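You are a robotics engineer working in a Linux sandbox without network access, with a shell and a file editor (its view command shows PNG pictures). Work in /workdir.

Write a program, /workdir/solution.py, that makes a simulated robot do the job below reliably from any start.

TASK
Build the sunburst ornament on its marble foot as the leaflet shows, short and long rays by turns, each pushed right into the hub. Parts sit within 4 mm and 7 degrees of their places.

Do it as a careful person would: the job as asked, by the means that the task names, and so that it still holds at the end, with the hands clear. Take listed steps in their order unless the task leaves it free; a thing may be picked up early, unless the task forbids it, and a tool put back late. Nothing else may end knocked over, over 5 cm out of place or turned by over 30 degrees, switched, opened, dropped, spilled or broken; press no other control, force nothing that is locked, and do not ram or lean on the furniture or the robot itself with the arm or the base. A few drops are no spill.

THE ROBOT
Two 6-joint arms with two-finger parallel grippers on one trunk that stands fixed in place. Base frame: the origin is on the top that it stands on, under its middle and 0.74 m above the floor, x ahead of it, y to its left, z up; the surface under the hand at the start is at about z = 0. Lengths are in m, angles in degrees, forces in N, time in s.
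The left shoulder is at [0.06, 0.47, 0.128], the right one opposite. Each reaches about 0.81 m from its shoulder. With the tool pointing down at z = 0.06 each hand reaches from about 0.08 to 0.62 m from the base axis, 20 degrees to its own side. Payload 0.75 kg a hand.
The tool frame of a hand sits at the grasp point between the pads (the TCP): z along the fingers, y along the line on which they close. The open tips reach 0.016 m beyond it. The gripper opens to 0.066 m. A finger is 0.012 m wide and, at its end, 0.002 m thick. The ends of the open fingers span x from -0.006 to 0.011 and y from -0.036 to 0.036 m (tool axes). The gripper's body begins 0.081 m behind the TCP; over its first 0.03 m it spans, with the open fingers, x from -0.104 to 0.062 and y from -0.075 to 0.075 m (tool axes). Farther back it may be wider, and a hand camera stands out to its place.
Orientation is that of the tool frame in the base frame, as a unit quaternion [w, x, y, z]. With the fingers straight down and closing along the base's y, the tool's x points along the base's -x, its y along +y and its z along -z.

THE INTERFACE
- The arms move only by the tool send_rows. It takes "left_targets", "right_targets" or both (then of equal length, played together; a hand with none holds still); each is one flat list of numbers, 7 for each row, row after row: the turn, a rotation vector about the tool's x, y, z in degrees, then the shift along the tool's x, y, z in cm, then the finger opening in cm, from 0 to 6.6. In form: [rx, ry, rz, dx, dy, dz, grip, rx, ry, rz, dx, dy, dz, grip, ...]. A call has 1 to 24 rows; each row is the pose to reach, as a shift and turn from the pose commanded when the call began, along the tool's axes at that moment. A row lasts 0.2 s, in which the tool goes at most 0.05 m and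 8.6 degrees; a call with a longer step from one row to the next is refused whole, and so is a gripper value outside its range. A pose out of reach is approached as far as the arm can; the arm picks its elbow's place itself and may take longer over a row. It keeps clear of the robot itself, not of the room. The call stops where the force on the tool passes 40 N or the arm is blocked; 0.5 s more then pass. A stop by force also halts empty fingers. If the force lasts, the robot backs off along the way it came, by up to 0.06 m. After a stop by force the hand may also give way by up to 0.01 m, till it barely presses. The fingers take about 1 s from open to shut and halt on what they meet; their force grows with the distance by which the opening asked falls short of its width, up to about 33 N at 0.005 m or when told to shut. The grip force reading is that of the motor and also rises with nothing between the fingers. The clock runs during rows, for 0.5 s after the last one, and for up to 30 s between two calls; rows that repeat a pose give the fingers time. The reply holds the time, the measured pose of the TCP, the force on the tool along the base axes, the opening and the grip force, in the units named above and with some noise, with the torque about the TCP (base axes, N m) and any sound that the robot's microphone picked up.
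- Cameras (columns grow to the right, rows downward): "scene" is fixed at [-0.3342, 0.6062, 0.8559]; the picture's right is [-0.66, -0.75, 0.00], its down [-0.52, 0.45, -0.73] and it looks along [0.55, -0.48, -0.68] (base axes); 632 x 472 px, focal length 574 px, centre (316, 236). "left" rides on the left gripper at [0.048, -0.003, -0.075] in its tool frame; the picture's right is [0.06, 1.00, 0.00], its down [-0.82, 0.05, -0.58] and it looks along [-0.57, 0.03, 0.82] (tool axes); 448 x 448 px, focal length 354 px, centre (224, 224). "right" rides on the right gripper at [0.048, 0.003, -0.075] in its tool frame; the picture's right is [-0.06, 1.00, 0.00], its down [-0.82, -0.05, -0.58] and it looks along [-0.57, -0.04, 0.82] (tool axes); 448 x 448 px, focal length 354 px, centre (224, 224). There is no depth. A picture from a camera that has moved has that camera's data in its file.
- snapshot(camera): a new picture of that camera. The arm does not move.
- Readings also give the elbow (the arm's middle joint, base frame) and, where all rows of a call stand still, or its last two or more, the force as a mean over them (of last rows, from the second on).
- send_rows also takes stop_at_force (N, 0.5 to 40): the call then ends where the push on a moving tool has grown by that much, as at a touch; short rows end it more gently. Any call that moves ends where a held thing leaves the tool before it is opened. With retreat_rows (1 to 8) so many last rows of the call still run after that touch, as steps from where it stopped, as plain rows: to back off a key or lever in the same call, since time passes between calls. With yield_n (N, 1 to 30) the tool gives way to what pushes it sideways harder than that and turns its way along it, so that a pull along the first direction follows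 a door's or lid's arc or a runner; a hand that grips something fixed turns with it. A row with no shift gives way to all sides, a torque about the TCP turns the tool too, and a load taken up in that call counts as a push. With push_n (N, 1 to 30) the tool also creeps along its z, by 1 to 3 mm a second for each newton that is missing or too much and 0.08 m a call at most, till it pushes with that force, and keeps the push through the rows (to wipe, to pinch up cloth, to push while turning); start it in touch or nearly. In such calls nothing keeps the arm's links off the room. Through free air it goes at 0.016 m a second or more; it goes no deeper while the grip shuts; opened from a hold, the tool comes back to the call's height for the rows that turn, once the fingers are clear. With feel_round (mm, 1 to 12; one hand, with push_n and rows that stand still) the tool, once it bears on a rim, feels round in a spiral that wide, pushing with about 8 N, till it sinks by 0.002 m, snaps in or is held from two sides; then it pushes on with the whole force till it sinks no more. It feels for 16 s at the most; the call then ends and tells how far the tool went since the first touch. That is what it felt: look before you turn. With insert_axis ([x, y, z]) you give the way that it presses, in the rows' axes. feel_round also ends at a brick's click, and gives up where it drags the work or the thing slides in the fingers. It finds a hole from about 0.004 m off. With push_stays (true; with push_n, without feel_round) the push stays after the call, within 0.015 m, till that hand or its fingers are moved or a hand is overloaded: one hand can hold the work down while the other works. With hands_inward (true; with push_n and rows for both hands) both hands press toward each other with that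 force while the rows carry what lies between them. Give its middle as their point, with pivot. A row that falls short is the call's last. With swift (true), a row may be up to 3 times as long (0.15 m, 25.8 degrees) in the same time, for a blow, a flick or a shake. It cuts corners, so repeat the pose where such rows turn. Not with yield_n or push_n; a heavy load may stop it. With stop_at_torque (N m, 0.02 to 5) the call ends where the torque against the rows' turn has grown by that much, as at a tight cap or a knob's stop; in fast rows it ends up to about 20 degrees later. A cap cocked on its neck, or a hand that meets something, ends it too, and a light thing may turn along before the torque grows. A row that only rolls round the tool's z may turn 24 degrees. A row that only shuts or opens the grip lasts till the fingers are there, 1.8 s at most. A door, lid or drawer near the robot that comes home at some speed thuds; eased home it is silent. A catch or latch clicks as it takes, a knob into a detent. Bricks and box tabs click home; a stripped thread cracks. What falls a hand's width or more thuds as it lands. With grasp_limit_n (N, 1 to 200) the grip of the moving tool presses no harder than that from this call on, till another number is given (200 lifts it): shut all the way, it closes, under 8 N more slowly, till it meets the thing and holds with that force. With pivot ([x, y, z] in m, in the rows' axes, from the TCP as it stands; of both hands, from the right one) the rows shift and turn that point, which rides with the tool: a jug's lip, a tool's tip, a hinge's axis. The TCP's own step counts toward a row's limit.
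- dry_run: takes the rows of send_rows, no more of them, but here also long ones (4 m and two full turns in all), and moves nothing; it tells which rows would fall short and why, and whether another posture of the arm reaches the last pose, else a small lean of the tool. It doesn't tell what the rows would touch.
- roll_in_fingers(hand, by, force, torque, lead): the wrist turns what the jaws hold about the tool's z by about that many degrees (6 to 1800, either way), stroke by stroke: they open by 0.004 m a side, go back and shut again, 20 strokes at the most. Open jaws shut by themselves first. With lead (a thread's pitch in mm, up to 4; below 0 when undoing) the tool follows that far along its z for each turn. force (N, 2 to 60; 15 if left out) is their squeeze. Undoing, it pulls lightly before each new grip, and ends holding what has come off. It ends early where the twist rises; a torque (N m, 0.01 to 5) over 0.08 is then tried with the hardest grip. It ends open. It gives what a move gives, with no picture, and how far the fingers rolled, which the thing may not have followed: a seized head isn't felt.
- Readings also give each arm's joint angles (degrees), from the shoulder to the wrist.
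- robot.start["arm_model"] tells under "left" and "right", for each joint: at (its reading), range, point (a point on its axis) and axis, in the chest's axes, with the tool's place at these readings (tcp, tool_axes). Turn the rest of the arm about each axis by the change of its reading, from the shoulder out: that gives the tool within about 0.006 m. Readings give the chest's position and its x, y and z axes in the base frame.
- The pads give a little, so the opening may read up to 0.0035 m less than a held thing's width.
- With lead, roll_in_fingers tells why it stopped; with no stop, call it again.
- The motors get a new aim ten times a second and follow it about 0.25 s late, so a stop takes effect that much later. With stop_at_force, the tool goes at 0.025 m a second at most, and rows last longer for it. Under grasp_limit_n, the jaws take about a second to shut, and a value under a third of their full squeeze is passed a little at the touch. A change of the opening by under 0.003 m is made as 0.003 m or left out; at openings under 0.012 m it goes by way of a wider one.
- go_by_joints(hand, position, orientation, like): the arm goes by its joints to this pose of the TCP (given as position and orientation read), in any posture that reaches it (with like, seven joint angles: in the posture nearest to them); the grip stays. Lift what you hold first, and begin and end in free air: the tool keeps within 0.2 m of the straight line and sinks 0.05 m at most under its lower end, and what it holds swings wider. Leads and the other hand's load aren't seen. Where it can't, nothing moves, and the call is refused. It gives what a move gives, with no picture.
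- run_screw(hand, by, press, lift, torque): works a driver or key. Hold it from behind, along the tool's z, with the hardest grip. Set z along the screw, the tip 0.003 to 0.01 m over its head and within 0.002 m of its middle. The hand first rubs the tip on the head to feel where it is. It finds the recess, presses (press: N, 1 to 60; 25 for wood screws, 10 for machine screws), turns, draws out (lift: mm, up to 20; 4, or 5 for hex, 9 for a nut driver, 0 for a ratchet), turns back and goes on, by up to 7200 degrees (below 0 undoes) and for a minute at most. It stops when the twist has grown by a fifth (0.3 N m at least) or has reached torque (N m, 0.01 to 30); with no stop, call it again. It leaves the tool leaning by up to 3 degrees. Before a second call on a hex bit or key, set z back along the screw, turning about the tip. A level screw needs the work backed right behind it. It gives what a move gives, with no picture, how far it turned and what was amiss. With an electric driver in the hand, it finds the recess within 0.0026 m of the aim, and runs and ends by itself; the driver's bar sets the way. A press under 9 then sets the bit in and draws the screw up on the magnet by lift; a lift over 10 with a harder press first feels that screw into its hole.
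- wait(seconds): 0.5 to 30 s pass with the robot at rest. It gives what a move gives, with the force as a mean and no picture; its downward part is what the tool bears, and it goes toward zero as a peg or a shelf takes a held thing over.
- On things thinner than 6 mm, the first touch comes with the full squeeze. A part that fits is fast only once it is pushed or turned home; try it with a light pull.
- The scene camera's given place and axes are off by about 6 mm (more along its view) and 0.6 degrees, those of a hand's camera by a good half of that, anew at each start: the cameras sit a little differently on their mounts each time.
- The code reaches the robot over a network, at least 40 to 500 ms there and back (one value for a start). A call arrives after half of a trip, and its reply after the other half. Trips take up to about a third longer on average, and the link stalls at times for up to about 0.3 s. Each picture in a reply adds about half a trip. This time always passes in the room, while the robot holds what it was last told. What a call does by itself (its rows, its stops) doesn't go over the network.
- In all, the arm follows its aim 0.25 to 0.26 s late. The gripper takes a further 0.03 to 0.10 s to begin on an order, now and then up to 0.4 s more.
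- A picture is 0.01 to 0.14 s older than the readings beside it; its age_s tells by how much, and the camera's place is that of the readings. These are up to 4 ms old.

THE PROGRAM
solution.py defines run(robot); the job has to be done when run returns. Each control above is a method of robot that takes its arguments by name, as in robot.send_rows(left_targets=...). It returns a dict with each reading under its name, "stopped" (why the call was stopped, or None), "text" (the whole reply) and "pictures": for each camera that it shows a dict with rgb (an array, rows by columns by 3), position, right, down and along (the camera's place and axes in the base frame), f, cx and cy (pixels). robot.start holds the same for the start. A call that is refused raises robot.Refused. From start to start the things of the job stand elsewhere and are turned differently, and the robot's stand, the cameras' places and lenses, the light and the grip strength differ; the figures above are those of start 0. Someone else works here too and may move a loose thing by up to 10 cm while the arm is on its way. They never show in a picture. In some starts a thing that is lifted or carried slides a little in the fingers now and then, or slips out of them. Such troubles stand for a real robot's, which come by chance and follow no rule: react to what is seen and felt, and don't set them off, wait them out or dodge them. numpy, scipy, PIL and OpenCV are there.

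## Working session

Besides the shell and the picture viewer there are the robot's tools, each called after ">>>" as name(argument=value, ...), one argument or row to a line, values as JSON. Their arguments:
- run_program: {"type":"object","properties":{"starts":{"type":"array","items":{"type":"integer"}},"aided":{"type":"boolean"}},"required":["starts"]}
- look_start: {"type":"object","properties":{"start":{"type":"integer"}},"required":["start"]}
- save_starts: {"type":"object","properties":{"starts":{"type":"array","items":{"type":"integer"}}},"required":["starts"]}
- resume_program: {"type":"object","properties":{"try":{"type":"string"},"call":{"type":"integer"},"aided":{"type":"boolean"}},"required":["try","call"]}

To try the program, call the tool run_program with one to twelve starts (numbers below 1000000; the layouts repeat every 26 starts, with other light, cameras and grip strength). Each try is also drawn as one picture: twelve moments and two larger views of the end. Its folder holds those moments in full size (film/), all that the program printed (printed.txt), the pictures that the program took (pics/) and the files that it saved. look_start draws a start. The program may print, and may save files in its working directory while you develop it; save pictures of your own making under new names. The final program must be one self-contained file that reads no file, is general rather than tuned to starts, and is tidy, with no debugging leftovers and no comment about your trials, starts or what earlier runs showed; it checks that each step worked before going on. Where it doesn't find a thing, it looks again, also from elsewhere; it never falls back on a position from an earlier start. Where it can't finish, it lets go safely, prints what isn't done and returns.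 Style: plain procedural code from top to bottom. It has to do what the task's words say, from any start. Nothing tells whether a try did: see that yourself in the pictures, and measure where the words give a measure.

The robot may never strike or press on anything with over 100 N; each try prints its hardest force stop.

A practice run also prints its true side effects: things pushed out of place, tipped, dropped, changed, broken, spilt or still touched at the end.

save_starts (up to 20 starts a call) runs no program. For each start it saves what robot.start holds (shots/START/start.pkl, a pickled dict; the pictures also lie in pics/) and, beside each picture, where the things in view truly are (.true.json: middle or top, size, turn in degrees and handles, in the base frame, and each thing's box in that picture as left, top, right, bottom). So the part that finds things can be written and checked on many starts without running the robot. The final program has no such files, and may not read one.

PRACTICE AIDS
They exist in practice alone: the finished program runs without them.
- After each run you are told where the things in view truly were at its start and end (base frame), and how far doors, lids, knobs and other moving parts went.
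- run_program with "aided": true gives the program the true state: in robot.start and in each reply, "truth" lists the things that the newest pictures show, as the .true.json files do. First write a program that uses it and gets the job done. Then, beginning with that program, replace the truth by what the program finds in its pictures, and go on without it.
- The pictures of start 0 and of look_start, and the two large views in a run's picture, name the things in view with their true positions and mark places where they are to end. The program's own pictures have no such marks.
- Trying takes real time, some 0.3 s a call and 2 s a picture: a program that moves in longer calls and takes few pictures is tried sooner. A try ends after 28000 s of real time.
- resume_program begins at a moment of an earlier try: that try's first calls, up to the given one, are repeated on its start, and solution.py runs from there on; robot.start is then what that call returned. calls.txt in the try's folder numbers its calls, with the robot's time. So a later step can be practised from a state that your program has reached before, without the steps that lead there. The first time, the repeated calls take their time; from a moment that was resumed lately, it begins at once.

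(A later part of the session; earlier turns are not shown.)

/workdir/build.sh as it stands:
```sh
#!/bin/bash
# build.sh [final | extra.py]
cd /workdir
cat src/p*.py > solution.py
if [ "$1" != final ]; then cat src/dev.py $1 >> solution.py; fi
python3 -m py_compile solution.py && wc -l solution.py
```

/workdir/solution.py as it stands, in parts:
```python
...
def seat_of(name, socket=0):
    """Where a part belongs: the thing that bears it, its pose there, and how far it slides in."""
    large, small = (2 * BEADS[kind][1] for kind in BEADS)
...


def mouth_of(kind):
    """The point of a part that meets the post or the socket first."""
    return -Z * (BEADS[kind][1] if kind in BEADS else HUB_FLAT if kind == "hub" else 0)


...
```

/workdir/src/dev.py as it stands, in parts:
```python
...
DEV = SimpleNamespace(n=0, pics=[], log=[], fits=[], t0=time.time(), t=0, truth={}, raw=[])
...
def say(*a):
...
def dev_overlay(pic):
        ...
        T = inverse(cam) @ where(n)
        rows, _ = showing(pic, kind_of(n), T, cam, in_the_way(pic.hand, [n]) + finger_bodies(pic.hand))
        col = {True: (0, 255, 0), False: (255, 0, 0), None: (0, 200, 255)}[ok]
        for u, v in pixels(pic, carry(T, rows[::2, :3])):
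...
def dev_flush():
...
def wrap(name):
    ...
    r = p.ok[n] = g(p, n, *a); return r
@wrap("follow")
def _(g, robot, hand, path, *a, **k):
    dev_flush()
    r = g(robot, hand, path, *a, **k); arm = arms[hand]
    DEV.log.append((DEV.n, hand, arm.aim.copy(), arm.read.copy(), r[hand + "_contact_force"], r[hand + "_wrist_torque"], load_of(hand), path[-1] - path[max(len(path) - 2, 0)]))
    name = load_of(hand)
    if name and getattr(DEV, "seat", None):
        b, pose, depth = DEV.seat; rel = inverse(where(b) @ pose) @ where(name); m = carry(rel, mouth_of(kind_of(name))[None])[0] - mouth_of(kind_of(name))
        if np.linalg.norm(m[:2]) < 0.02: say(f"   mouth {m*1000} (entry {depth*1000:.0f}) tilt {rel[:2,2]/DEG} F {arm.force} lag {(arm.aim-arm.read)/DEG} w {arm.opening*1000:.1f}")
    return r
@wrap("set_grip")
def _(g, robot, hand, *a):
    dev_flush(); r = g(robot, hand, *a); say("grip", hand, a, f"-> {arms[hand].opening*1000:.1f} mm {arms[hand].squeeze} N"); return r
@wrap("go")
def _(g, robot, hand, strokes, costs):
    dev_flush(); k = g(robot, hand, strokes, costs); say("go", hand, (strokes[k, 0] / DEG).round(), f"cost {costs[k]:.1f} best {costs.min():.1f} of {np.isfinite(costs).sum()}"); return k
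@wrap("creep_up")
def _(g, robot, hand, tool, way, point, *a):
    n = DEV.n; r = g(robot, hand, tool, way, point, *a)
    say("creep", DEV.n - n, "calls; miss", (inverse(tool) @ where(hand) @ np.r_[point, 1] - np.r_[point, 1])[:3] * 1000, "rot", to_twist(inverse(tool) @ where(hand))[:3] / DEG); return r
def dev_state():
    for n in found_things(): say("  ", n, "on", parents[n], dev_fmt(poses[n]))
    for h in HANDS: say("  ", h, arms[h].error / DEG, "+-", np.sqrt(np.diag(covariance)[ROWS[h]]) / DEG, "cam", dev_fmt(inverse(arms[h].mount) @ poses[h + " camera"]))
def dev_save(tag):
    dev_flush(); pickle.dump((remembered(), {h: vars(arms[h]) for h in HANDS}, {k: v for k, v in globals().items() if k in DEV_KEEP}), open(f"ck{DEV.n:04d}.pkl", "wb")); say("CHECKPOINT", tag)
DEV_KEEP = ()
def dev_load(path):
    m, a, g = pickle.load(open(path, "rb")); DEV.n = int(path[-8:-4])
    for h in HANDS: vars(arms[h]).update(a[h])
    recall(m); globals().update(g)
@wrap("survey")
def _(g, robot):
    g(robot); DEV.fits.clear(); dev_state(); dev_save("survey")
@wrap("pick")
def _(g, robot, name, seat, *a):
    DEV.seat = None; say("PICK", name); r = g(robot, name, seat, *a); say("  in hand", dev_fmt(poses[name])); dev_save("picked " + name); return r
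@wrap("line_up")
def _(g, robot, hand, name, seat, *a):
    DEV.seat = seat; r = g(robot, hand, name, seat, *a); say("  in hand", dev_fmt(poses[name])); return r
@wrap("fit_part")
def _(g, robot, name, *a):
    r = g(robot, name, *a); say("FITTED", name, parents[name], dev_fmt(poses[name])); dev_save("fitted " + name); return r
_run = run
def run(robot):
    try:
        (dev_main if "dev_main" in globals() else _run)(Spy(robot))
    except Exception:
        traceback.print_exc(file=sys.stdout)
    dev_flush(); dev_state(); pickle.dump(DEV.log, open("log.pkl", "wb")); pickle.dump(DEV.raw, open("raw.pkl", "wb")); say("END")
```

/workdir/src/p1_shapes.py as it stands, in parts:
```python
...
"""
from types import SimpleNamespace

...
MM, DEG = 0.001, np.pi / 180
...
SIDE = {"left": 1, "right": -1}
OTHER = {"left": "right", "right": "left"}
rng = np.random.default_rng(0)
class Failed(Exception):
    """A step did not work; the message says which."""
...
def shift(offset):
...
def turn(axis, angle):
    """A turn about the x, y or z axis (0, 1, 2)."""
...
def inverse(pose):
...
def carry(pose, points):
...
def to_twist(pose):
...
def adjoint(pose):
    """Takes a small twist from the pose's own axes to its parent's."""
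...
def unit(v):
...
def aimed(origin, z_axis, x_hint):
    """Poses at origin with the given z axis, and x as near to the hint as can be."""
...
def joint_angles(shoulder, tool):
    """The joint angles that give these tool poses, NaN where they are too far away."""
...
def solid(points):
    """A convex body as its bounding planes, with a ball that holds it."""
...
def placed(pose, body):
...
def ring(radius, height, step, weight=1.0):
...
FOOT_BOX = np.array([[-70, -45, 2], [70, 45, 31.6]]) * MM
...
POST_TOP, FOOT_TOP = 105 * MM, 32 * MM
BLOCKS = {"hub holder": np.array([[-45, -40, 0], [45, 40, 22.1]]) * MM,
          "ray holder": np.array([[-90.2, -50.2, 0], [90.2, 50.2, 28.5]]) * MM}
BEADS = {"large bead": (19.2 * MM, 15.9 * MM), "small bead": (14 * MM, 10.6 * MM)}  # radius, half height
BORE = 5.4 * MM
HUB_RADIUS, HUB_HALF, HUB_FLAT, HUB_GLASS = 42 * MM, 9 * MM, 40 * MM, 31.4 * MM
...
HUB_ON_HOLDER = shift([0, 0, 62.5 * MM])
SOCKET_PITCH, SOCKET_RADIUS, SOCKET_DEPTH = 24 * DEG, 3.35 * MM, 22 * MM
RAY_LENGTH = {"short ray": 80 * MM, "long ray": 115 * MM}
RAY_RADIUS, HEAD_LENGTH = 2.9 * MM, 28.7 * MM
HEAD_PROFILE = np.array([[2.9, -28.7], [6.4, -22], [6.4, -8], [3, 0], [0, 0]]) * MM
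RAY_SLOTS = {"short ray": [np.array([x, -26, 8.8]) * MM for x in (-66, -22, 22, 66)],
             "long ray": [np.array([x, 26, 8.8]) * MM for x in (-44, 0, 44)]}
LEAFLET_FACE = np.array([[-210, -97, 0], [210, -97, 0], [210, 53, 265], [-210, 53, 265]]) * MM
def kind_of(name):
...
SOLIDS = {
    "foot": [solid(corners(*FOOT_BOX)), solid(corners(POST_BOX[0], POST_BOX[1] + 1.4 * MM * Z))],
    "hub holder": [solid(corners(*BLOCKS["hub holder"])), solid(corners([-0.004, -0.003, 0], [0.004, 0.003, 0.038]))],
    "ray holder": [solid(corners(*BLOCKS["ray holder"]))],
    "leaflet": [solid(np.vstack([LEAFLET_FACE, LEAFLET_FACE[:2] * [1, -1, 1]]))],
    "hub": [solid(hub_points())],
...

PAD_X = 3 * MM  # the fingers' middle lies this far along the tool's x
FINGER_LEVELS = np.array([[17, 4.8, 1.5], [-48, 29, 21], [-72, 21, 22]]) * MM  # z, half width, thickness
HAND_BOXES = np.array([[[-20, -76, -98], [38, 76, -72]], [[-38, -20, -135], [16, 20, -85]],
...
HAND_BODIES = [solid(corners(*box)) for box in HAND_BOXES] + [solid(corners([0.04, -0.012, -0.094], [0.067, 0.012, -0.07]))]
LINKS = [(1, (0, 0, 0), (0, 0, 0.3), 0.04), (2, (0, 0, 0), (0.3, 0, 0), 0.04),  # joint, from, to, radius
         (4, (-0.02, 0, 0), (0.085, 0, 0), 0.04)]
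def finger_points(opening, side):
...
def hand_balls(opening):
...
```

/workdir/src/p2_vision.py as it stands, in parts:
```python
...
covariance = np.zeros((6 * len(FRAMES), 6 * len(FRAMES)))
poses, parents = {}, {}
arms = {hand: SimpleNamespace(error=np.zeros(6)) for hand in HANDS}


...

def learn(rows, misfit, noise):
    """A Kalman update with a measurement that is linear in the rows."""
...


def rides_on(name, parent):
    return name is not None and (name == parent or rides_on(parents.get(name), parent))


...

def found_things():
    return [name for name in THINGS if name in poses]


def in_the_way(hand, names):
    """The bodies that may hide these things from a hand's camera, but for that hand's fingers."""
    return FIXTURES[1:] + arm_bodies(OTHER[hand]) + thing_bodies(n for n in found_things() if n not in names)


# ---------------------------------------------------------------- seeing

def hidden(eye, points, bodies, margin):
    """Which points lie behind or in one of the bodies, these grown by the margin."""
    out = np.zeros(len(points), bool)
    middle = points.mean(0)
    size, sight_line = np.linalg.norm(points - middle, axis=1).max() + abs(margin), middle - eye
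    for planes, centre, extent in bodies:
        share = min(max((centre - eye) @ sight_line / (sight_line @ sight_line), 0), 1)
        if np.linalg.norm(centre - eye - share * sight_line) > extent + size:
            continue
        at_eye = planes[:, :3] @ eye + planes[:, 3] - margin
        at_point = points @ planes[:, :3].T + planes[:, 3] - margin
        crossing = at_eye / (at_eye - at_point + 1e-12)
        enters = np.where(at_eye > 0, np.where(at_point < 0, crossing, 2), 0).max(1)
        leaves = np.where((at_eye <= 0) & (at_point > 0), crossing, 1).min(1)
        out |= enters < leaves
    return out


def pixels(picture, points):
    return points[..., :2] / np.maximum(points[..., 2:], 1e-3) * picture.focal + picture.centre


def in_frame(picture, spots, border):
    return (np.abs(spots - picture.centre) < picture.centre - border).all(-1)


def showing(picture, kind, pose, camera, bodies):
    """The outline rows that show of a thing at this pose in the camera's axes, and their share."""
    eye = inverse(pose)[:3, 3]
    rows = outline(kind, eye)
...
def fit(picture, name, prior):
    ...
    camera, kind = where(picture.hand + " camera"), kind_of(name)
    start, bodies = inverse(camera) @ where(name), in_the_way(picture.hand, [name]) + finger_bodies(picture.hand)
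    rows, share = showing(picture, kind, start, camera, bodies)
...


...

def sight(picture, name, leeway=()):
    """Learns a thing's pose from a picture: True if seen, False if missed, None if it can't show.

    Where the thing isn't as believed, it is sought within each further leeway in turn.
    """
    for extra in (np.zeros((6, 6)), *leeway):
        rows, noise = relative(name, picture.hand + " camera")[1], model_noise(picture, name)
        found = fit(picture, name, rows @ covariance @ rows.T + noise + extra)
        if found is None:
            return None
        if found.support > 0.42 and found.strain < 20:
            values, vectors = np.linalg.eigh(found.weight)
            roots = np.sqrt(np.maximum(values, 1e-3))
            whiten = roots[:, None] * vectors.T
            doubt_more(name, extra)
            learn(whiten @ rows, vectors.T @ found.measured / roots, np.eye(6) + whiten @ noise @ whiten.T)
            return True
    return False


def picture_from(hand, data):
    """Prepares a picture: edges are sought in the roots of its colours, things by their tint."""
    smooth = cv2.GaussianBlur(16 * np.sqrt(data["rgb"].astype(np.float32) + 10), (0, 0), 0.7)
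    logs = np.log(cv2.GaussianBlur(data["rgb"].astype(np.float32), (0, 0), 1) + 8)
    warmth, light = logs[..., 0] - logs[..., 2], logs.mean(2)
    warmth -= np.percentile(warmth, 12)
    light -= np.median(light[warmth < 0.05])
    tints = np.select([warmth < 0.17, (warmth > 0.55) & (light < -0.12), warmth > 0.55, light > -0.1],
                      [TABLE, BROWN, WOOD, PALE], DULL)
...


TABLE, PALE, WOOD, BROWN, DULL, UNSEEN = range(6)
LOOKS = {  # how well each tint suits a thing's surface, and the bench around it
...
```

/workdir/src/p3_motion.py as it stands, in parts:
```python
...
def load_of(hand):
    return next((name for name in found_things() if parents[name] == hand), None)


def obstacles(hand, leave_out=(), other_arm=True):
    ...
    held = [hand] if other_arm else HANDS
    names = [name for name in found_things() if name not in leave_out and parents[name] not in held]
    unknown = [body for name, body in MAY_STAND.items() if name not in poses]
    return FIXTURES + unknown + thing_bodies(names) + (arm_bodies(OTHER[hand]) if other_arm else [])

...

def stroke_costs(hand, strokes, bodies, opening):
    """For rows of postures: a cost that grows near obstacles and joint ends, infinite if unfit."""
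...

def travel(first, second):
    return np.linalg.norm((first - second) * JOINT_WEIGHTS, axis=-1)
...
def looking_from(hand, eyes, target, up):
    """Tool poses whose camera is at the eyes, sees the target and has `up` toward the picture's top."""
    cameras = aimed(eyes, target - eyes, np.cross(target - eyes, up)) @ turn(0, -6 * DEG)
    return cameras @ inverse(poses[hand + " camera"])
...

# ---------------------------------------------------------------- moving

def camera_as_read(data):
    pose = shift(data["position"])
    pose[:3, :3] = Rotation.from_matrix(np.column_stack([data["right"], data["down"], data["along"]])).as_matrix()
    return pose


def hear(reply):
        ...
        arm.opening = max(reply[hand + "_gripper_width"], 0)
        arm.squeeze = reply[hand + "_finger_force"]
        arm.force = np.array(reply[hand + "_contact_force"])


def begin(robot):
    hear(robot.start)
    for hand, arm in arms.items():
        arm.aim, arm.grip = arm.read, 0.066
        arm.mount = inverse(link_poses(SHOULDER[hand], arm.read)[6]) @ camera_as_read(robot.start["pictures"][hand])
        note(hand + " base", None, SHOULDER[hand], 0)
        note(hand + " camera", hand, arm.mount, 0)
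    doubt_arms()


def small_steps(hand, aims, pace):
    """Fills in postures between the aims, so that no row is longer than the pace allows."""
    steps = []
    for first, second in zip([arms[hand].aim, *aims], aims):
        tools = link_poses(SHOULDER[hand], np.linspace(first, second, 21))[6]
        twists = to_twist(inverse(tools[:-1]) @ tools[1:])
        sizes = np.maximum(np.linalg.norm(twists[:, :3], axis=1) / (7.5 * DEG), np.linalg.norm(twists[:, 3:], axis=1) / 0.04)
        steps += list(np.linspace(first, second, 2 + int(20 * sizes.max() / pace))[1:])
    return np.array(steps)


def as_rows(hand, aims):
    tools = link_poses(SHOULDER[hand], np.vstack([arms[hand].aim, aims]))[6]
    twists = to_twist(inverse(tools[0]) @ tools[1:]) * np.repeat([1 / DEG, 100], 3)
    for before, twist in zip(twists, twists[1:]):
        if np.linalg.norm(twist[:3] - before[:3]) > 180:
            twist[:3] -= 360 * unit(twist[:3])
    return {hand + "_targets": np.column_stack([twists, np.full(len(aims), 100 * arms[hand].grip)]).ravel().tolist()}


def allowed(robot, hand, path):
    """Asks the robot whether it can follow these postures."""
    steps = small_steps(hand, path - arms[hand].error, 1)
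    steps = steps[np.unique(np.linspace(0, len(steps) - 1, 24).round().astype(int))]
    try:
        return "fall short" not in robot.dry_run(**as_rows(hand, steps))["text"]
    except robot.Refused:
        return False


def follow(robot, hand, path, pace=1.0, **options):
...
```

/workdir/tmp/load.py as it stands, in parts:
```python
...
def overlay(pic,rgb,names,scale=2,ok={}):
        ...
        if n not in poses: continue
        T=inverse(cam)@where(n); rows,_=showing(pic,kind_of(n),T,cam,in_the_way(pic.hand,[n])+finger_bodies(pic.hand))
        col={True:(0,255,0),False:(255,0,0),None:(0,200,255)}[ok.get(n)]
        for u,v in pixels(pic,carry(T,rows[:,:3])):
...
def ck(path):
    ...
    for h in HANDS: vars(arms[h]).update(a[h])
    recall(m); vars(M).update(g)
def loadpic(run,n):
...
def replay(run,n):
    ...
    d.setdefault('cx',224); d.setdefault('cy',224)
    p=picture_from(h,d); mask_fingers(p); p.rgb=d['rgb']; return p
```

```bash
cd /workdir/tmp && cat > t14.py <<'EOF'
from load import *
D=pickle.load(open('../runs/017_start10/lag.pkl','rb'))
L=[l for l in pickle.load(open('../runs/017_start10/log.pkl','rb'))]
out=[]
for k in range(0,len(D),3):
    h,q0,s,_,_=D[k]; J=joint_twists(SHOULDER[h],q0); lags=np.array([d[4] for d in D[k:k+3]])
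    dev=(lags-lags.mean(0))*DEG@J.T*np.repeat([1/DEG,1000],3); out.append(dev)
    print(h,s,' | '.join(str(x.round(2)) for x in dev))
out=np.array(out); print(out.std((0,1))*np.sqrt(1.5))
for h in HANDS:
  R=[l for l in L if l[1]==h][3:]
  A=[];T=[]
  for n,hh,aim,read,F,Tq,load,d in R:
    tool=link_poses(SHOULDER[h],read)[6]; Rm=tool[:3,:3]; J=joint_twists(SHOULDER[h],read)
    T.append(-J.T@np.r_[Rm.T@Tq,Rm.T@F]); A.append((aim-read)/DEG)
  for a,t in list(zip(A,T))[:14]: print(a.round(2),t.round(2))
EOF
python3 t14.py
```

```text
left [ 1  1  1 -1 -1 -1] [-0.03 -0.03  0.26 -0.59 -0.77 -0.74] | [ 0.17  0.   -0.19  0.48  0.72  0.1 ] | [-0.14  0.03 -0.07  0.1   0.05  0.64]
left [-1 -1 -1  1  1  1] [ 0.03 -0.04  0.22  0.05 -0.26 -0.1 ] | [ 0.09  0.04 -0.07  0.15  0.36  0.12] | [-0.12  0.   -0.14 -0.2  -0.1  -0.02]
left [-1 -1 -1  1  1  1] [ 0.08  0.07 -0.03 -0.21 -0.4   0.02] | [-0.04 -0.11 -0.08 -0.02  0.57 -0.31] | [-0.04  0.05  0.11  0.23 -0.17  0.28]
left [ 1  1  1 -1 -1 -1] [-0.   -0.04 -0.11  0.3   0.56  0.51] | [ 0.03  0.01  0.04 -0.37 -0.19 -0.35] | [-0.03  0.04  0.08  0.07 -0.37 -0.16]
left [1 1 1 1 1 1] [-0.06 -0.02  0.01  0.42 -0.28  0.01] | [-0.08 -0.02 -0.01 -0.19  0.58 -0.11] | [ 0.14  0.03  0.   -0.23 -0.3   0.11]
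left [-1 -1 -1 -1 -1 -1] [-0.12 -0.02  0.1   0.04  0.41  0.12] | [ 0.12  0.02 -0.1   0.34 -0.04  0.08] | [ 0.    0.   -0.   -0.38 -0.36 -0.2 ]
left [ 1  1 -1  1  1 -1] [ 0.03 -0.15  0.08  0.57 -0.56 -0.02] | [-0.22  0.07 -0.12 -0.29  0.53  0.  ] | [ 0.19  0.07  0.04 -0.28  0.03  0.02]
left [-1 -1  1 -1 -1  1] [ 0.08 -0.07  0.18 -0.22 -0.27  0.1 ] | [-0.04  0.05 -0.18  0.18  0.12  0.02] | [-0.04  0.02  0.    0.04  0.16 -0.12]
left [-1  1  1 -1  1  1] [ 0.16  0.06 -0.04 -0.54  0.28 -0.27] | [-0.09  0.02  0.1   0.14 -0.04  0.32] | [-0.07 -0.08 -0.05  0.4  -0.24 -0.05]
left [ 1 -1 -1  1 -1 -1] [-0.05  0.07 -0.16  0.11 -0.41  0.15] | [ 0.02 -0.06  0.08 -0.9  -0.57  0.  ] | [ 0.02 -0.01  0.08  0.79  0.98 -0.15]
left [ 1 -1 -1  1 -1  1] [ 0.18  0.06 -0.1  -0.23  0.28  0.16] | [-0.13 -0.14  0.22  0.2  -1.   -0.13] | [-0.05  0.08 -0.12  0.02  0.72 -0.04]
left [-1  1  1 -1  1 -1] [-0.1  -0.15  0.06 -0.94  0.1  -0.23] | [ 0.03  0.23 -0.01  0.07  0.21 -0.03] | [ 0.06 -0.08 -0.05  0.87 -0.31  0.27]
right [-1 -1  1  1 -1 -1] [ 0.02  0.01 -0.08  0.2   0.37  0.59] | [ 0.08  0.01  0.04 -0.13 -0.05 -0.54] | [-0.1  -0.02  0.03 -0.07 -0.33 -0.05]
right [ 1  1 -1 -1  1  1] [-0.22  0.04  0.15 -0.15 -0.03 -0.34] | [ 0.1   0.07 -0.13  0.33  0.01  0.47] | [ 0.12 -0.11 -0.02 -0.18  0.02 -0.14]
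right [-1 -1  1 -1 -1 -1] [-0.09  0.13 -0.02 -0.12  0.04 -0.36] | [ 0.04 -0.12  0.03  0.29  0.1   0.17] | [ 0.05 -0.01 -0.01 -0.16 -0.14  0.2 ]
right [ 1  1 -1  1  1  1] [-0.05  0.03  0.12  0.21  0.02 -0.07] | [-0.07  0.01  0.16  0.06  0.12  0.01] | [ 0.13 -0.04 -0.28 -0.26 -0.15  0.06]
right [ 1 -1  1  1 -1  1] [-0.01 -0.01  0.08 -0.06  0.1  -0.1 ] | [ 0.09  0.04  0.04 -0.13  0.12  0.06] | [-0.08 -0.03 -0.12  0.19 -0.22  0.04]
right [-1  1 -1 -1  1 -1] [-0.02  0.08 -0.1   0.   -0.26  0.09] | [ 0.03 -0.05  0.11  0.18  0.25  0.27] | [-0.01 -0.03 -0.01 -0.19  0.01 -0.35]
right [ 1 -1  1 -1  1 -1] [-0.06  0.11  0.03 -0.32 -0.11  0.16] | [-0.12 -0.17 -0.21  0.52  0.34  0.11] | [ 0.18  0.06  0.18 -0.2  -0.23 -0.28]
right [-1  1 -1  1 -1  1] [-0.07  0.02 -0.1  -0.05  0.31  0.29] | [ 0.03  0.07  0.11  0.09  0.19 -0.14] | [ 0.05 -0.09 -0.01 -0.04 -0.5  -0.15]
right [ 1  1 -1  1 -1  1] [-0.01 -0.13 -0.18 -0.    0.14 -0.51] | [-0.05 -0.09  0.15 -0.65  0.34  0.54] | [ 0.05  0.22  0.03  0.65 -0.48 -0.02]
right [-1 -1  1 -1  1 -1] [ 0.09  0.14 -0.06  0.27 -0.69 -0.24] | [-0.18 -0.18  0.12 -0.56  0.94  0.42] | [ 0.1   0.04 -0.06  0.3  -0.25 -0.18]
right [-1 -1  1  1 -1 -1] [ 0.14 -0.04  0.12 -0.2   0.1  -0.12] | [-0.14 -0.07 -0.04  0.32 -0.39  0.3 ] | [ 0.01  0.11 -0.08 -0.12  0.29 -0.18]
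right [ 1  1 -1 -1  1  1] [ 0.03  0.04  0.   -0.27 -0.12  0.31] | [ 0.02 -0.08 -0.03  0.34 -0.16 -0.21] | [-0.05  0.03  0.03 -0.07  0.28 -0.1 ]
[0.116 0.1   0.134 0.418 0.465 0.318]
[-0.03 -0.23 -0.25 -0.2  -0.17 -0.03] [ 0.12  1.29  1.43  0.33  0.1  -0.02]
[ 0.28 -0.29  0.14 -0.51 -0.31 -0.  ] [ 0.04  1.46  1.3   0.08 -0.11 -0.05]
[-0.03 -0.24  0.04 -0.11 -0.41 -0.28] [-0.42  1.6   1.28 -0.08 -0.19  0.01]
[-0.25 -1.59 -0.72  0.05 -0.01  0.27] [ 0.04 -2.25 -0.99 -0.05  0.74  0.09]
[-0.14 -1.53 -0.72 -0.02  0.05  0.12] [-0.49 -2.41 -1.16 -0.33  0.69  0.03]
[-0.31 -1.53 -0.82  0.23  0.02 -0.21] [-0.23 -2.17 -0.73 -0.11  0.77  0.06]
[-0.28 -1.35 -1.04  0.08  0.23 -0.08] [ 0.23 -2.38 -1.22 -0.06  0.59 -0.01]
[-0.17 -1.5  -0.85  0.14  0.03 -0.03] [-0.17 -2.56 -1.01 -0.16  0.7   0.06]
[-0.32 -1.44 -0.87  0.2   0.1   0.01] [-0.01 -2.33 -1.13 -0.15  0.67  0.02]
[ 0.32 -0.22  0.15 -0.56 -0.48 -0.09] [-0.02  1.36  1.19  0.07 -0.14 -0.08]
[ 0.26 -0.14 -0.19 -0.54 -0.21 -0.09] [-0.02  1.84  1.81  0.19  0.06 -0.07]
[ 0.19 -0.19 -0.09 -0.47 -0.24 -0.11] [ 0.17  1.44  1.13  0.15  0.06 -0.03]
[ 0.13 -1.05  0.16  0.13 -0.09 -0.02] [0.09 0.21 3.18 0.24 2.27 0.07]
[ 0.06 -0.1  -0.01  0.09  0.14  0.06] [ 0.05  0.9   1.09  0.1   0.48 -0.02]
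[-0.06 -1.55  0.23  0.36 -0.4  -0.21] [ 1.1   0.44  4.47 -0.15  2.76  0.01]
[-0.15 -1.54  0.02  0.3  -0.19 -0.09] [ 0.38  0.43  4.32 -0.44  2.66  0.02]
[-0.26 -1.52  0.14  0.53 -0.28 -0.31] [ 0.62  0.21  4.18 -0.26  2.69  0.03]
[-0.05 -0.05 -1.17  0.28  0.31 -0.02] [-0.61 -1.17 -3.88  0.27 -1.96 -0.04]
[ 0.17 -0.11 -1.01 -0.1   0.12 -0.03] [-0.58 -1.   -4.18  0.38 -2.21 -0.  ]
[ 0.14 -0.17 -1.04 -0.09  0.03  0.09] [-0.61 -0.91 -3.85  0.28 -2.25 -0.02]
[-0.24 -1.43 -0.13  0.13  0.02 -0.2 ] [ 0.48 -0.07  3.99 -0.58  2.66 -0.03]
[-0.14 -1.65  0.26  0.03 -0.45 -0.1 ] [ 0.81  0.17  4.01 -0.48  2.63 -0.08]
[-0.16 -1.49  0.04 -0.   -0.27 -0.12] [ 0.71  0.48  4.46 -0.57  2.73 -0.05]
[ 0.07 -0.16 -0.99  0.43  0.2   0.19] [-0.51 -1.38 -4.29  0.66 -2.15  0.04]
[ 0.08 -0.14 -1.    0.46  0.18  0.23] [-0.65 -0.79 -3.17  0.42 -1.69  0.06]
[ 0.14 -0.12 -1.05  0.24  0.1  -0.08] [-0.64 -1.14 -4.16  0.42 -2.18 -0.01]
[ 0.07 -0.93 -0.01 -0.19  0.21  0.  ] [0.22 0.31 3.65 0.01 2.27 0.  ]
[ 0.14 -0.88 -0.    0.21 -0.19  0.23] [ 0.17  0.08  3.27  0.27  1.71 -0.  ]
```

```bash
cd /workdir
python3 tmp/mont.py 2 0.9 0 runs/016_start10/o0130.jpg runs/016_start10/o0164.jpg runs/016_start10/o0183.jpg runs/016_start10/o0184.jpg
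```

```text
(no output)
```

View /workdir/tmp/m.png

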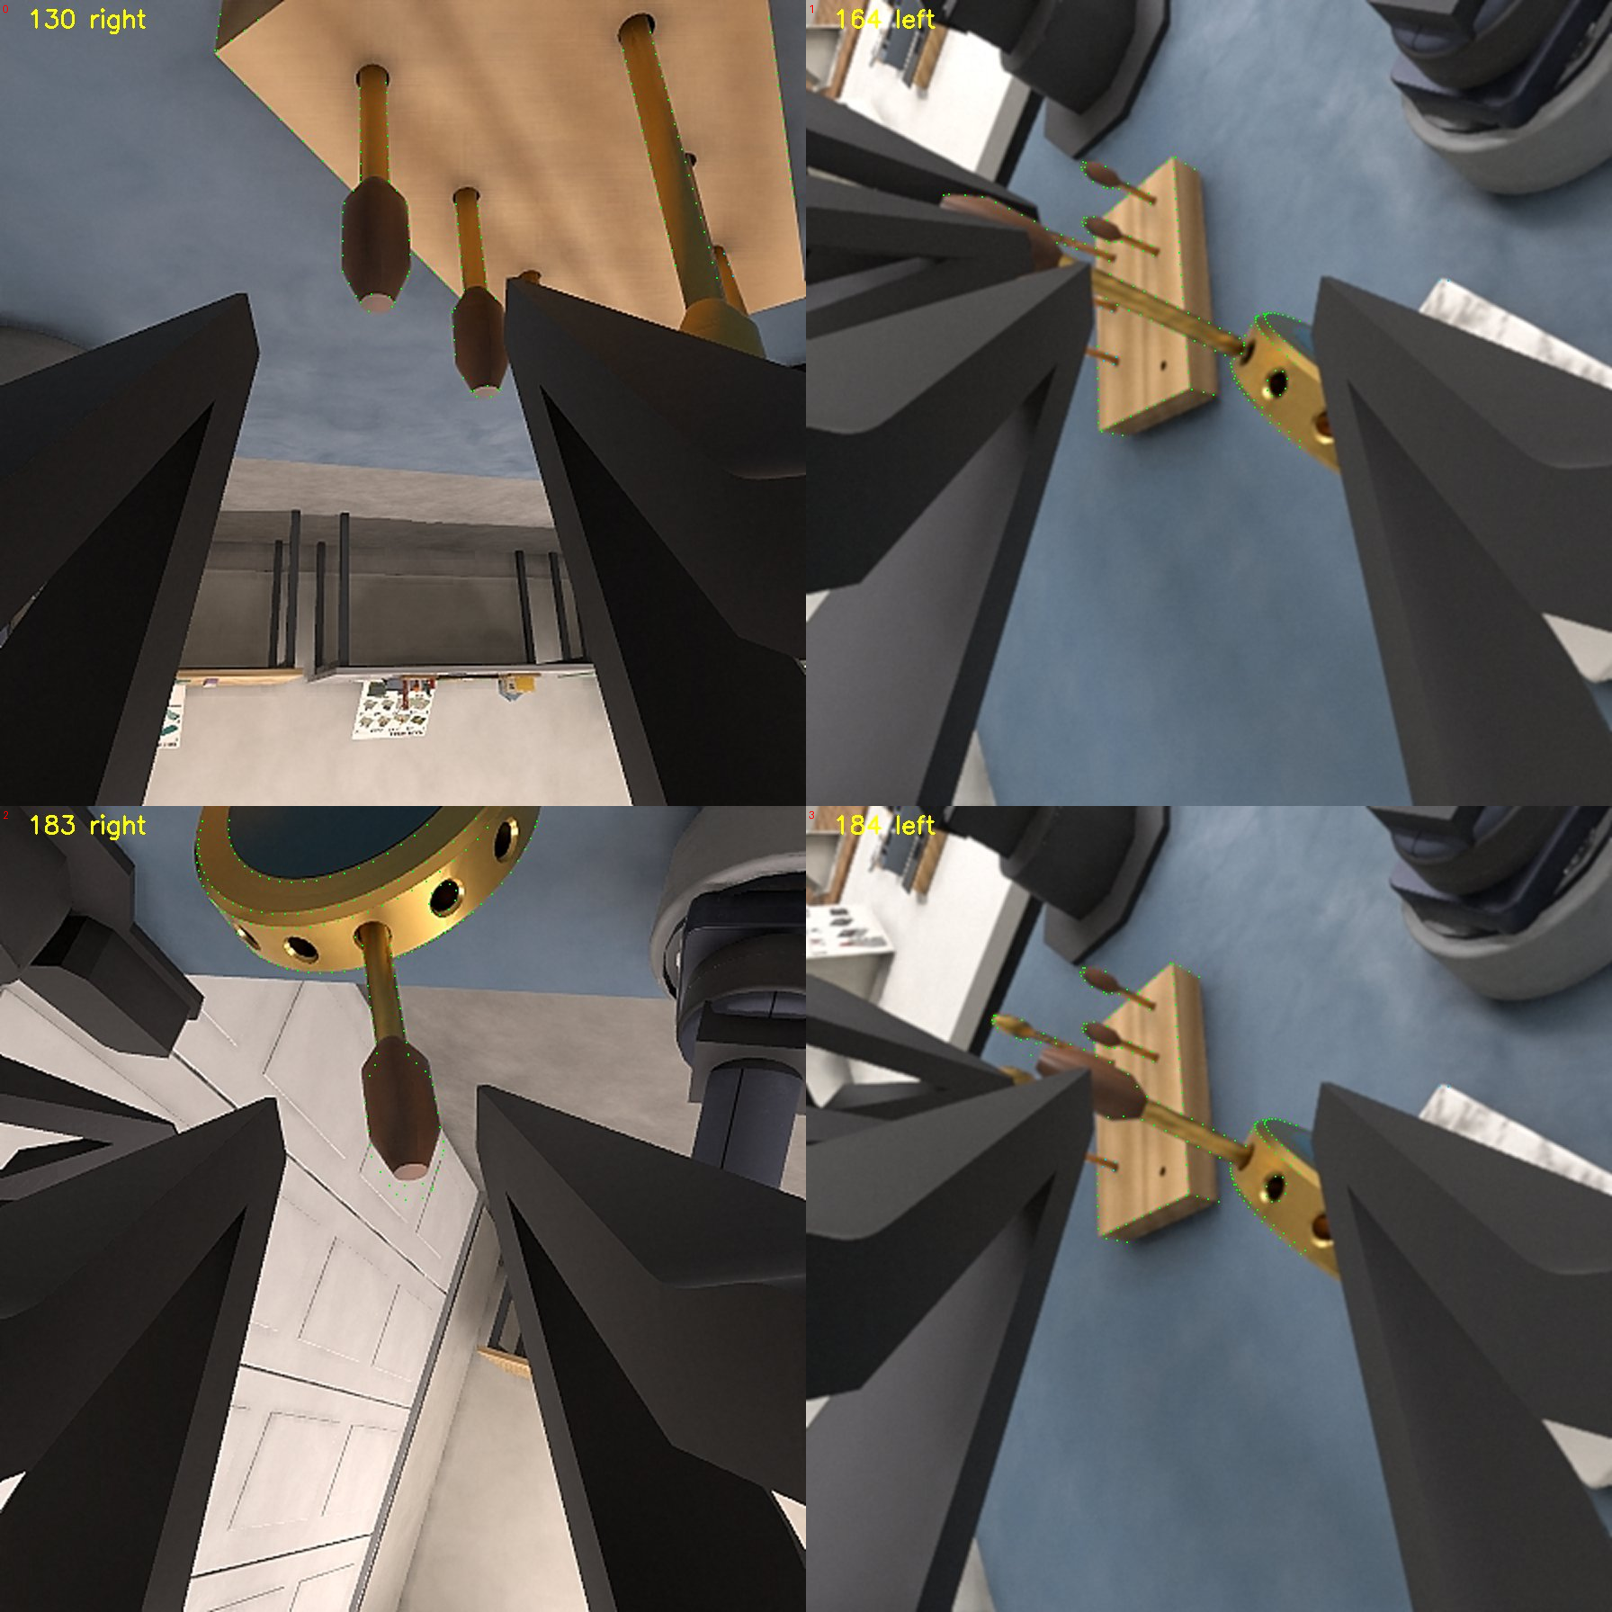

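```bash
cd /workdir && cp -r src tmp/src_v1 && python3 - <<'EOF'
import re
p=open('src/p2_vision.py').read()
p=p.replace('''poses, parents = {}, {}
''','''poses, parents = {}, {}
lost = set()  # things that are not where they were last seen
''')
p=p.replace('''def learn(rows, misfit, noise):''','''def reframe(name, symmetry):
    """Gives a thing other axes, in which it looks the same."""
    change = np.eye(len(covariance))
    change[ROWS[name], ROWS[name]] = adjoint(inverse(symmetry))
    covariance[:] = change @ covariance @ change.T
    poses[name] = poses[name] @ symmetry


def learn(rows, misfit, noise):''')
old=p[p.index('def rides_on('):p.index('# ---------------------------------------------------------------- seeing')]
new='''def found_things():
    return [name for name in THINGS if name in poses]


def bearers(name):
    """A thing and, in turn, the things that bear it."""
    return [name] + bearers(parents.get(name)) if name in THINGS else []


def borne_by(parent):
    return [name for name in found_things() if parents[name] == parent]


def missing(name):
    return name not in poses or not lost.isdisjoint(bearers(name))


def thing_bodies(names):
    return [placed(where(name), body) for name in names for body in SOLIDS[kind_of(name)]]


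def finger_bodies(tool, opening):
    return [placed(tool, solid(finger_points(opening, side))) for side in (-1, 1)]


def hand_bodies(tool, opening):
    return [placed(tool, body) for body in HAND_BODIES] + finger_bodies(tool, opening)


def arm_bodies(hand, q=None):
    frames = link_poses(poses[hand + " base"], joints(hand) if q is None else q)
    links = [rod(*carry(frames[k], np.array([start, end])), radius) for k, start, end, radius in LINKS]
    return links + hand_bodies(frames[6], arms[hand].opening)


def in_the_way(hand, names):
    """The bodies that may hide these things from a hand's camera, but for that hand's fingers."""
    others = [name for name in THINGS if name not in names and not missing(name)]
    return FIXTURES[1:] + arm_bodies(OTHER[hand]) + thing_bodies(others)


def hiding(hand, names):
    return in_the_way(hand, names) + finger_bodies(where(hand), arms[hand].opening)


'''
p=p.replace(old,new)
p=p.replace('''in_the_way(picture.hand, [name]) + finger_bodies(picture.hand)''','''hiding(picture.hand, [name])''')
old=p[p.index('def sight('):p.index('def picture_from(')]
new='''def sight(picture, name, leeway=()):
    """Learns a thing's pose from a picture, and tells what share of its outline was found.

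    That is 0 if it was missed and None if it can't show. It is also sought within each further
    leeway, where it must then fit clearly better.
    """
    rows, noise = relative(name, picture.hand + " camera")[1], model_noise(picture, name)
    best, widening, needed = None, 0, 0.42
    for extra in (0, *leeway):
        found = fit(picture, name, rows @ covariance @ rows.T + noise + extra)
        if found is None and needed == 0.42:
            return None
        if found and found.support > needed and found.strain < 20:
            best, widening, needed = found, extra, found.support
        needed += 0.08
        if needed > 0.85:
            break
    if best is None:
        return 0
    values, vectors = np.linalg.eigh(best.weight)
    roots = np.sqrt(np.maximum(values, 1e-3))
    whiten = roots[:, None] * vectors.T
    doubt_more(name, widening)
    learn(whiten @ rows, vectors.T @ best.measured / roots, np.eye(6) + whiten @ noise @ whiten.T)
    return best.support


'''
p=p.replace(old,new)
p=p[:p.index('TABLE, PALE, WOOD')]
p+='''# ---------------------------------------------------------------- finding things anew

TABLE, PALE, WOOD, BROWN, DULL, UNSEEN = range(6)
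LOOKS = {  # how well each tint suits a thing's surface, and the bench around it
    "foot": [-1, 1, -0.5, -0.5, 0, 0], "leaflet": [-3, 1, 0, 0, 0.3, 0],
    "hub holder": [-1, -1, 1, 0.6, 0, 0], "ray holder": [-1, -1, 1, 0.6, 0, 0],
    "large bead": [-1, -0.3, 0.5, 1, 0.3, 0], "small bead": [-1, 1, -0.5, -0.5, 0.4, 0],
}
AROUND = [1, -0.2, -0.5, -0.3, 0, 0]
STANDING = list(LOOKS)


def marks(kind):
    """Points on a thing that stands on the bench and points just around it."""
    if kind in BEADS:
        radius = BEADS[kind][0]
        return ring(0.7 * radius, 0, 1)[:, :3], ring(1.3 * radius + 2 * MM, 0, 1)[:, :3]
    grid = np.array([(u, v) for u in np.linspace(-1, 1, 7) for v in np.linspace(-1, 1, 5)])
    border = grid[np.abs(grid).max(1) == 1]
    if kind == "leaflet":
        low, high = LEAFLET_FACE[0], LEAFLET_FACE[2]
        before = [(u * high[0], low[1] - 0.01, 0) for u in np.linspace(-1, 1, 13)]
        beside = [(u * (high[0] + 0.012), low[1] + v, 1.77 * v) for u in (-1, 1) for v in (0, 0.02, 0.04)]
        return (low + high) / 2 + (high - low) * 0.47 * grid[:, [0, 1, 1]], np.array(before + beside)
    half = (FOOT_BOX if kind == "foot" else BLOCKS[kind])[1]
    return (np.column_stack([grid * (half[:2] - 4 * MM), np.full(len(grid), half[2])]),
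            np.column_stack([border * (half[:2] + 14 * MM), np.full(len(border), half[2] / 2)]))


def unexplained(picture, name):
    """The picture's tints, but for what the robot and the other known things cover."""
    camera, size = where(picture.hand + " camera"), picture.tints.shape[::-1]
    grid = np.stack(np.meshgrid(*(np.arange(1.5, each, 4) for each in size)), -1)
    ways = np.dstack([(grid - picture.centre) / picture.focal, np.ones(grid.shape[:2])]) @ camera[:3, :3].T
    bench = camera[:3, 3] + ways * camera[2, 3] / np.maximum(-ways[..., 2:], 0.2)
    covered = hidden(camera[:3, 3], bench.reshape(-1, 3), hiding(picture.hand, [name]), 0).reshape(grid.shape[:2])
    tints = np.where(cv2.resize(covered.astype(np.uint8), size, interpolation=cv2.INTER_NEAREST), UNSEEN, picture.tints)
    tints[0, 0] = UNSEEN
    return tints


def tints_at(picture, tints, points):
    spots = np.rint(pixels(picture, carry(inverse(where(picture.hand + " camera")), points))).astype(int)
    spots[~in_frame(picture, spots, 1)] = 0
    return tints[spots[..., 1], spots[..., 0]]


def likeness(picture, tints, kind, stands):
    """How much the picture looks like this thing at each of these poses, 1 at best."""
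    total = []
    for points, merits in zip(marks(kind), (LOOKS[kind], AROUND)):
        met = tints_at(picture, tints, carry(stands, points))
        total.append(np.array(merits)[met].mean(-1) / np.maximum(0.1 + 0.9 * (met != UNSEEN).mean(-1), 0.5))
    return np.minimum(*total) * 0.6 + 0.2 * sum(total)


def likely_stand(picture, name):
    """The pose on the bench at which the picture looks most like this thing, and how much."""
    kind, tints = kind_of(name), unexplained(picture, name)
    step, height = (0.005, BEADS[kind][1]) if kind in BEADS else (0.016, 0)
    xs, yaws = np.arange(-0.14, 0.5, step), np.arange(-170, 0, 180 if kind in BEADS else 15) * DEG
    if kind == "leaflet":
        xs, yaws = np.arange(0.24, 0.62, step), np.arange(-125, -45, 7) * DEG
    tries = np.stack(np.meshgrid(xs, np.arange(-0.55, 0.62, step), yaws), -1).reshape(-1, 3)
    to_camera = inverse(where(picture.hand + " camera"))
    tries = tries[in_frame(picture, pixels(picture, carry(to_camera, tries * [1, 1, 0])), -60)]
    if len(tries) == 0:
        return np.eye(4), 0
    for scale in (0.5, 0.25, 0):
        stands = shift(tries * [1, 1, 0] + height * Z) @ turn(2, tries[:, 2])
        scores = likeness(picture, tints, kind, stands)
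        leaders = tries[np.argsort(-scores)[:10]]
        tries = (leaders + scale * rng.normal(size=(60, 10, 3)) * [step, step, 0.25]).reshape(-1, 3)
    return stands[scores.argmax()], scores.max()


def stand_upright(name, height):
    """Learns that a thing stands level on the bench."""
    pose = where(name)
    level = aimed(pose[:3, 3] * [1, 1, 0] + height * Z, Z, pose[:3, 0])
    learn(leverage(name)[[0, 1, 5]], to_twist(inverse(pose) @ level)[[0, 1, 5]], np.diag([0.001, 0.001, 1e-4]) ** 2)


def remembered():
    return dict(poses), dict(parents), covariance.copy(), [arms[hand].error for hand in HANDS], set(lost)


def recall(memory):
    for now, then in zip((poses, parents, lost), (memory[0], memory[1], memory[4])):
        now.clear()
        now.update(then)
    covariance[:] = memory[2]
    for hand, error in zip(HANDS, memory[3]):
        arms[hand].error = error


def stock(holder):
    """Notes the parts that come on a holder."""
    if holder == "hub holder":
        note("hub", holder, HUB_ON_HOLDER, spread(1, 2, 0.7, 0.5))
    elif holder == "ray holder":
        for name in RAYS:
            note(name, holder, shift(RAY_SLOTS[kind_of(name)][int(name[-1])]), spread(1.5, 1, 0.5, 0.2))


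def try_stand(picture, name, stand):
    """Supposes that a thing stands like this, and tells how well it and its parts then fit."""
    camera = picture.hand + " camera"
    if name not in poses:
        stock(name)
    note(name, camera, inverse(where(camera)) @ stand, spread(2, 5, 15 if name == "leaflet" else 7, 5))
    lost.discard(name)
    support = sight(picture, name)
    if not support:
        return 0
    hand_over(name, None)
    stand_upright(name, stand[2, 3])
    parts = [share for share in (sight(picture, part) for part in borne_by(name)) if share is not None]
    return (support + np.mean(parts)) / 2 if parts else support


def discover(picture, name):
    """Seeks a thing anywhere on the bench in this picture, and tells how well it fits."""
    stand, score = likely_stand(picture, name)
    if score < 0.5:
        return 0
    turns = {"foot": [0, 180], "hub holder": [0, 90], "ray holder": [0, 180]}.get(name, [0])
    stands = stand @ turn(2, np.radians(turns))
    if name == "foot":
        stands = stands[[np.argmax(stands[:, :3, 0] @ (where(name)[:3, 0] if name in poses else -Y))]]
    before = remembered()
    best, after = 0, before
    for each in stands:
        merit = try_stand(picture, name, each)
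        if merit > max(best, 0.5):
            best, after = merit, remembered()
        recall(before)
    recall(after)
    return best


def leeway_of(name):
    if parents[name] is None:
        return spread(0.05, 3, 3, 0.1), spread(0.05, 8, 10, 0.1)
    return spread(3, 3, 2.5, 4), spread(10, 10, 8, 10)


def take_in(picture, focus=()):
    """Learns from a picture where everything in it stands, and tells what was seen.

    The things in focus are sought with more leeway.
    """
    seen = {}
    for name in THINGS:
        if not missing(name):
            seen[name] = sight(picture, name, leeway_of(name) if name in focus else ())
        if name in STANDING and (missing(name) or parents[name] is None and seen[name] == 0):
            seen[name] = discover(picture, name)
            if not seen[name] and not missing(name):
                bare = tints_at(picture, unexplained(picture, name), carry(where(name), marks(name)[0])) == TABLE
                lost.update([name] if bare.mean() > 0.5 else [])
    return seen
'''
open('src/p2_vision.py','w').write(p)

p=open('src/p3_motion.py').read()
p=p.replace('''    return next((name for name in found_things() if parents[name] == hand), None)''','''    return next(iter(borne_by(hand)), None)''')
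p=p.replace('''    names = [name for name in found_things() if name not in leave_out and parents[name] not in held]
''','''    names = [name for name in found_things() if name not in leave_out and parents[name] not in held]
''')
old=p[p.index('def stroke_costs('):p.index('def travel(')]
new='''def gap_costs(gap):
    return np.where(gap > 2.5 * MM, 6 * np.exp(-np.abs(gap) / 0.005), np.inf)


def stroke_costs(hand, strokes, bodies, opening, wanted=True):
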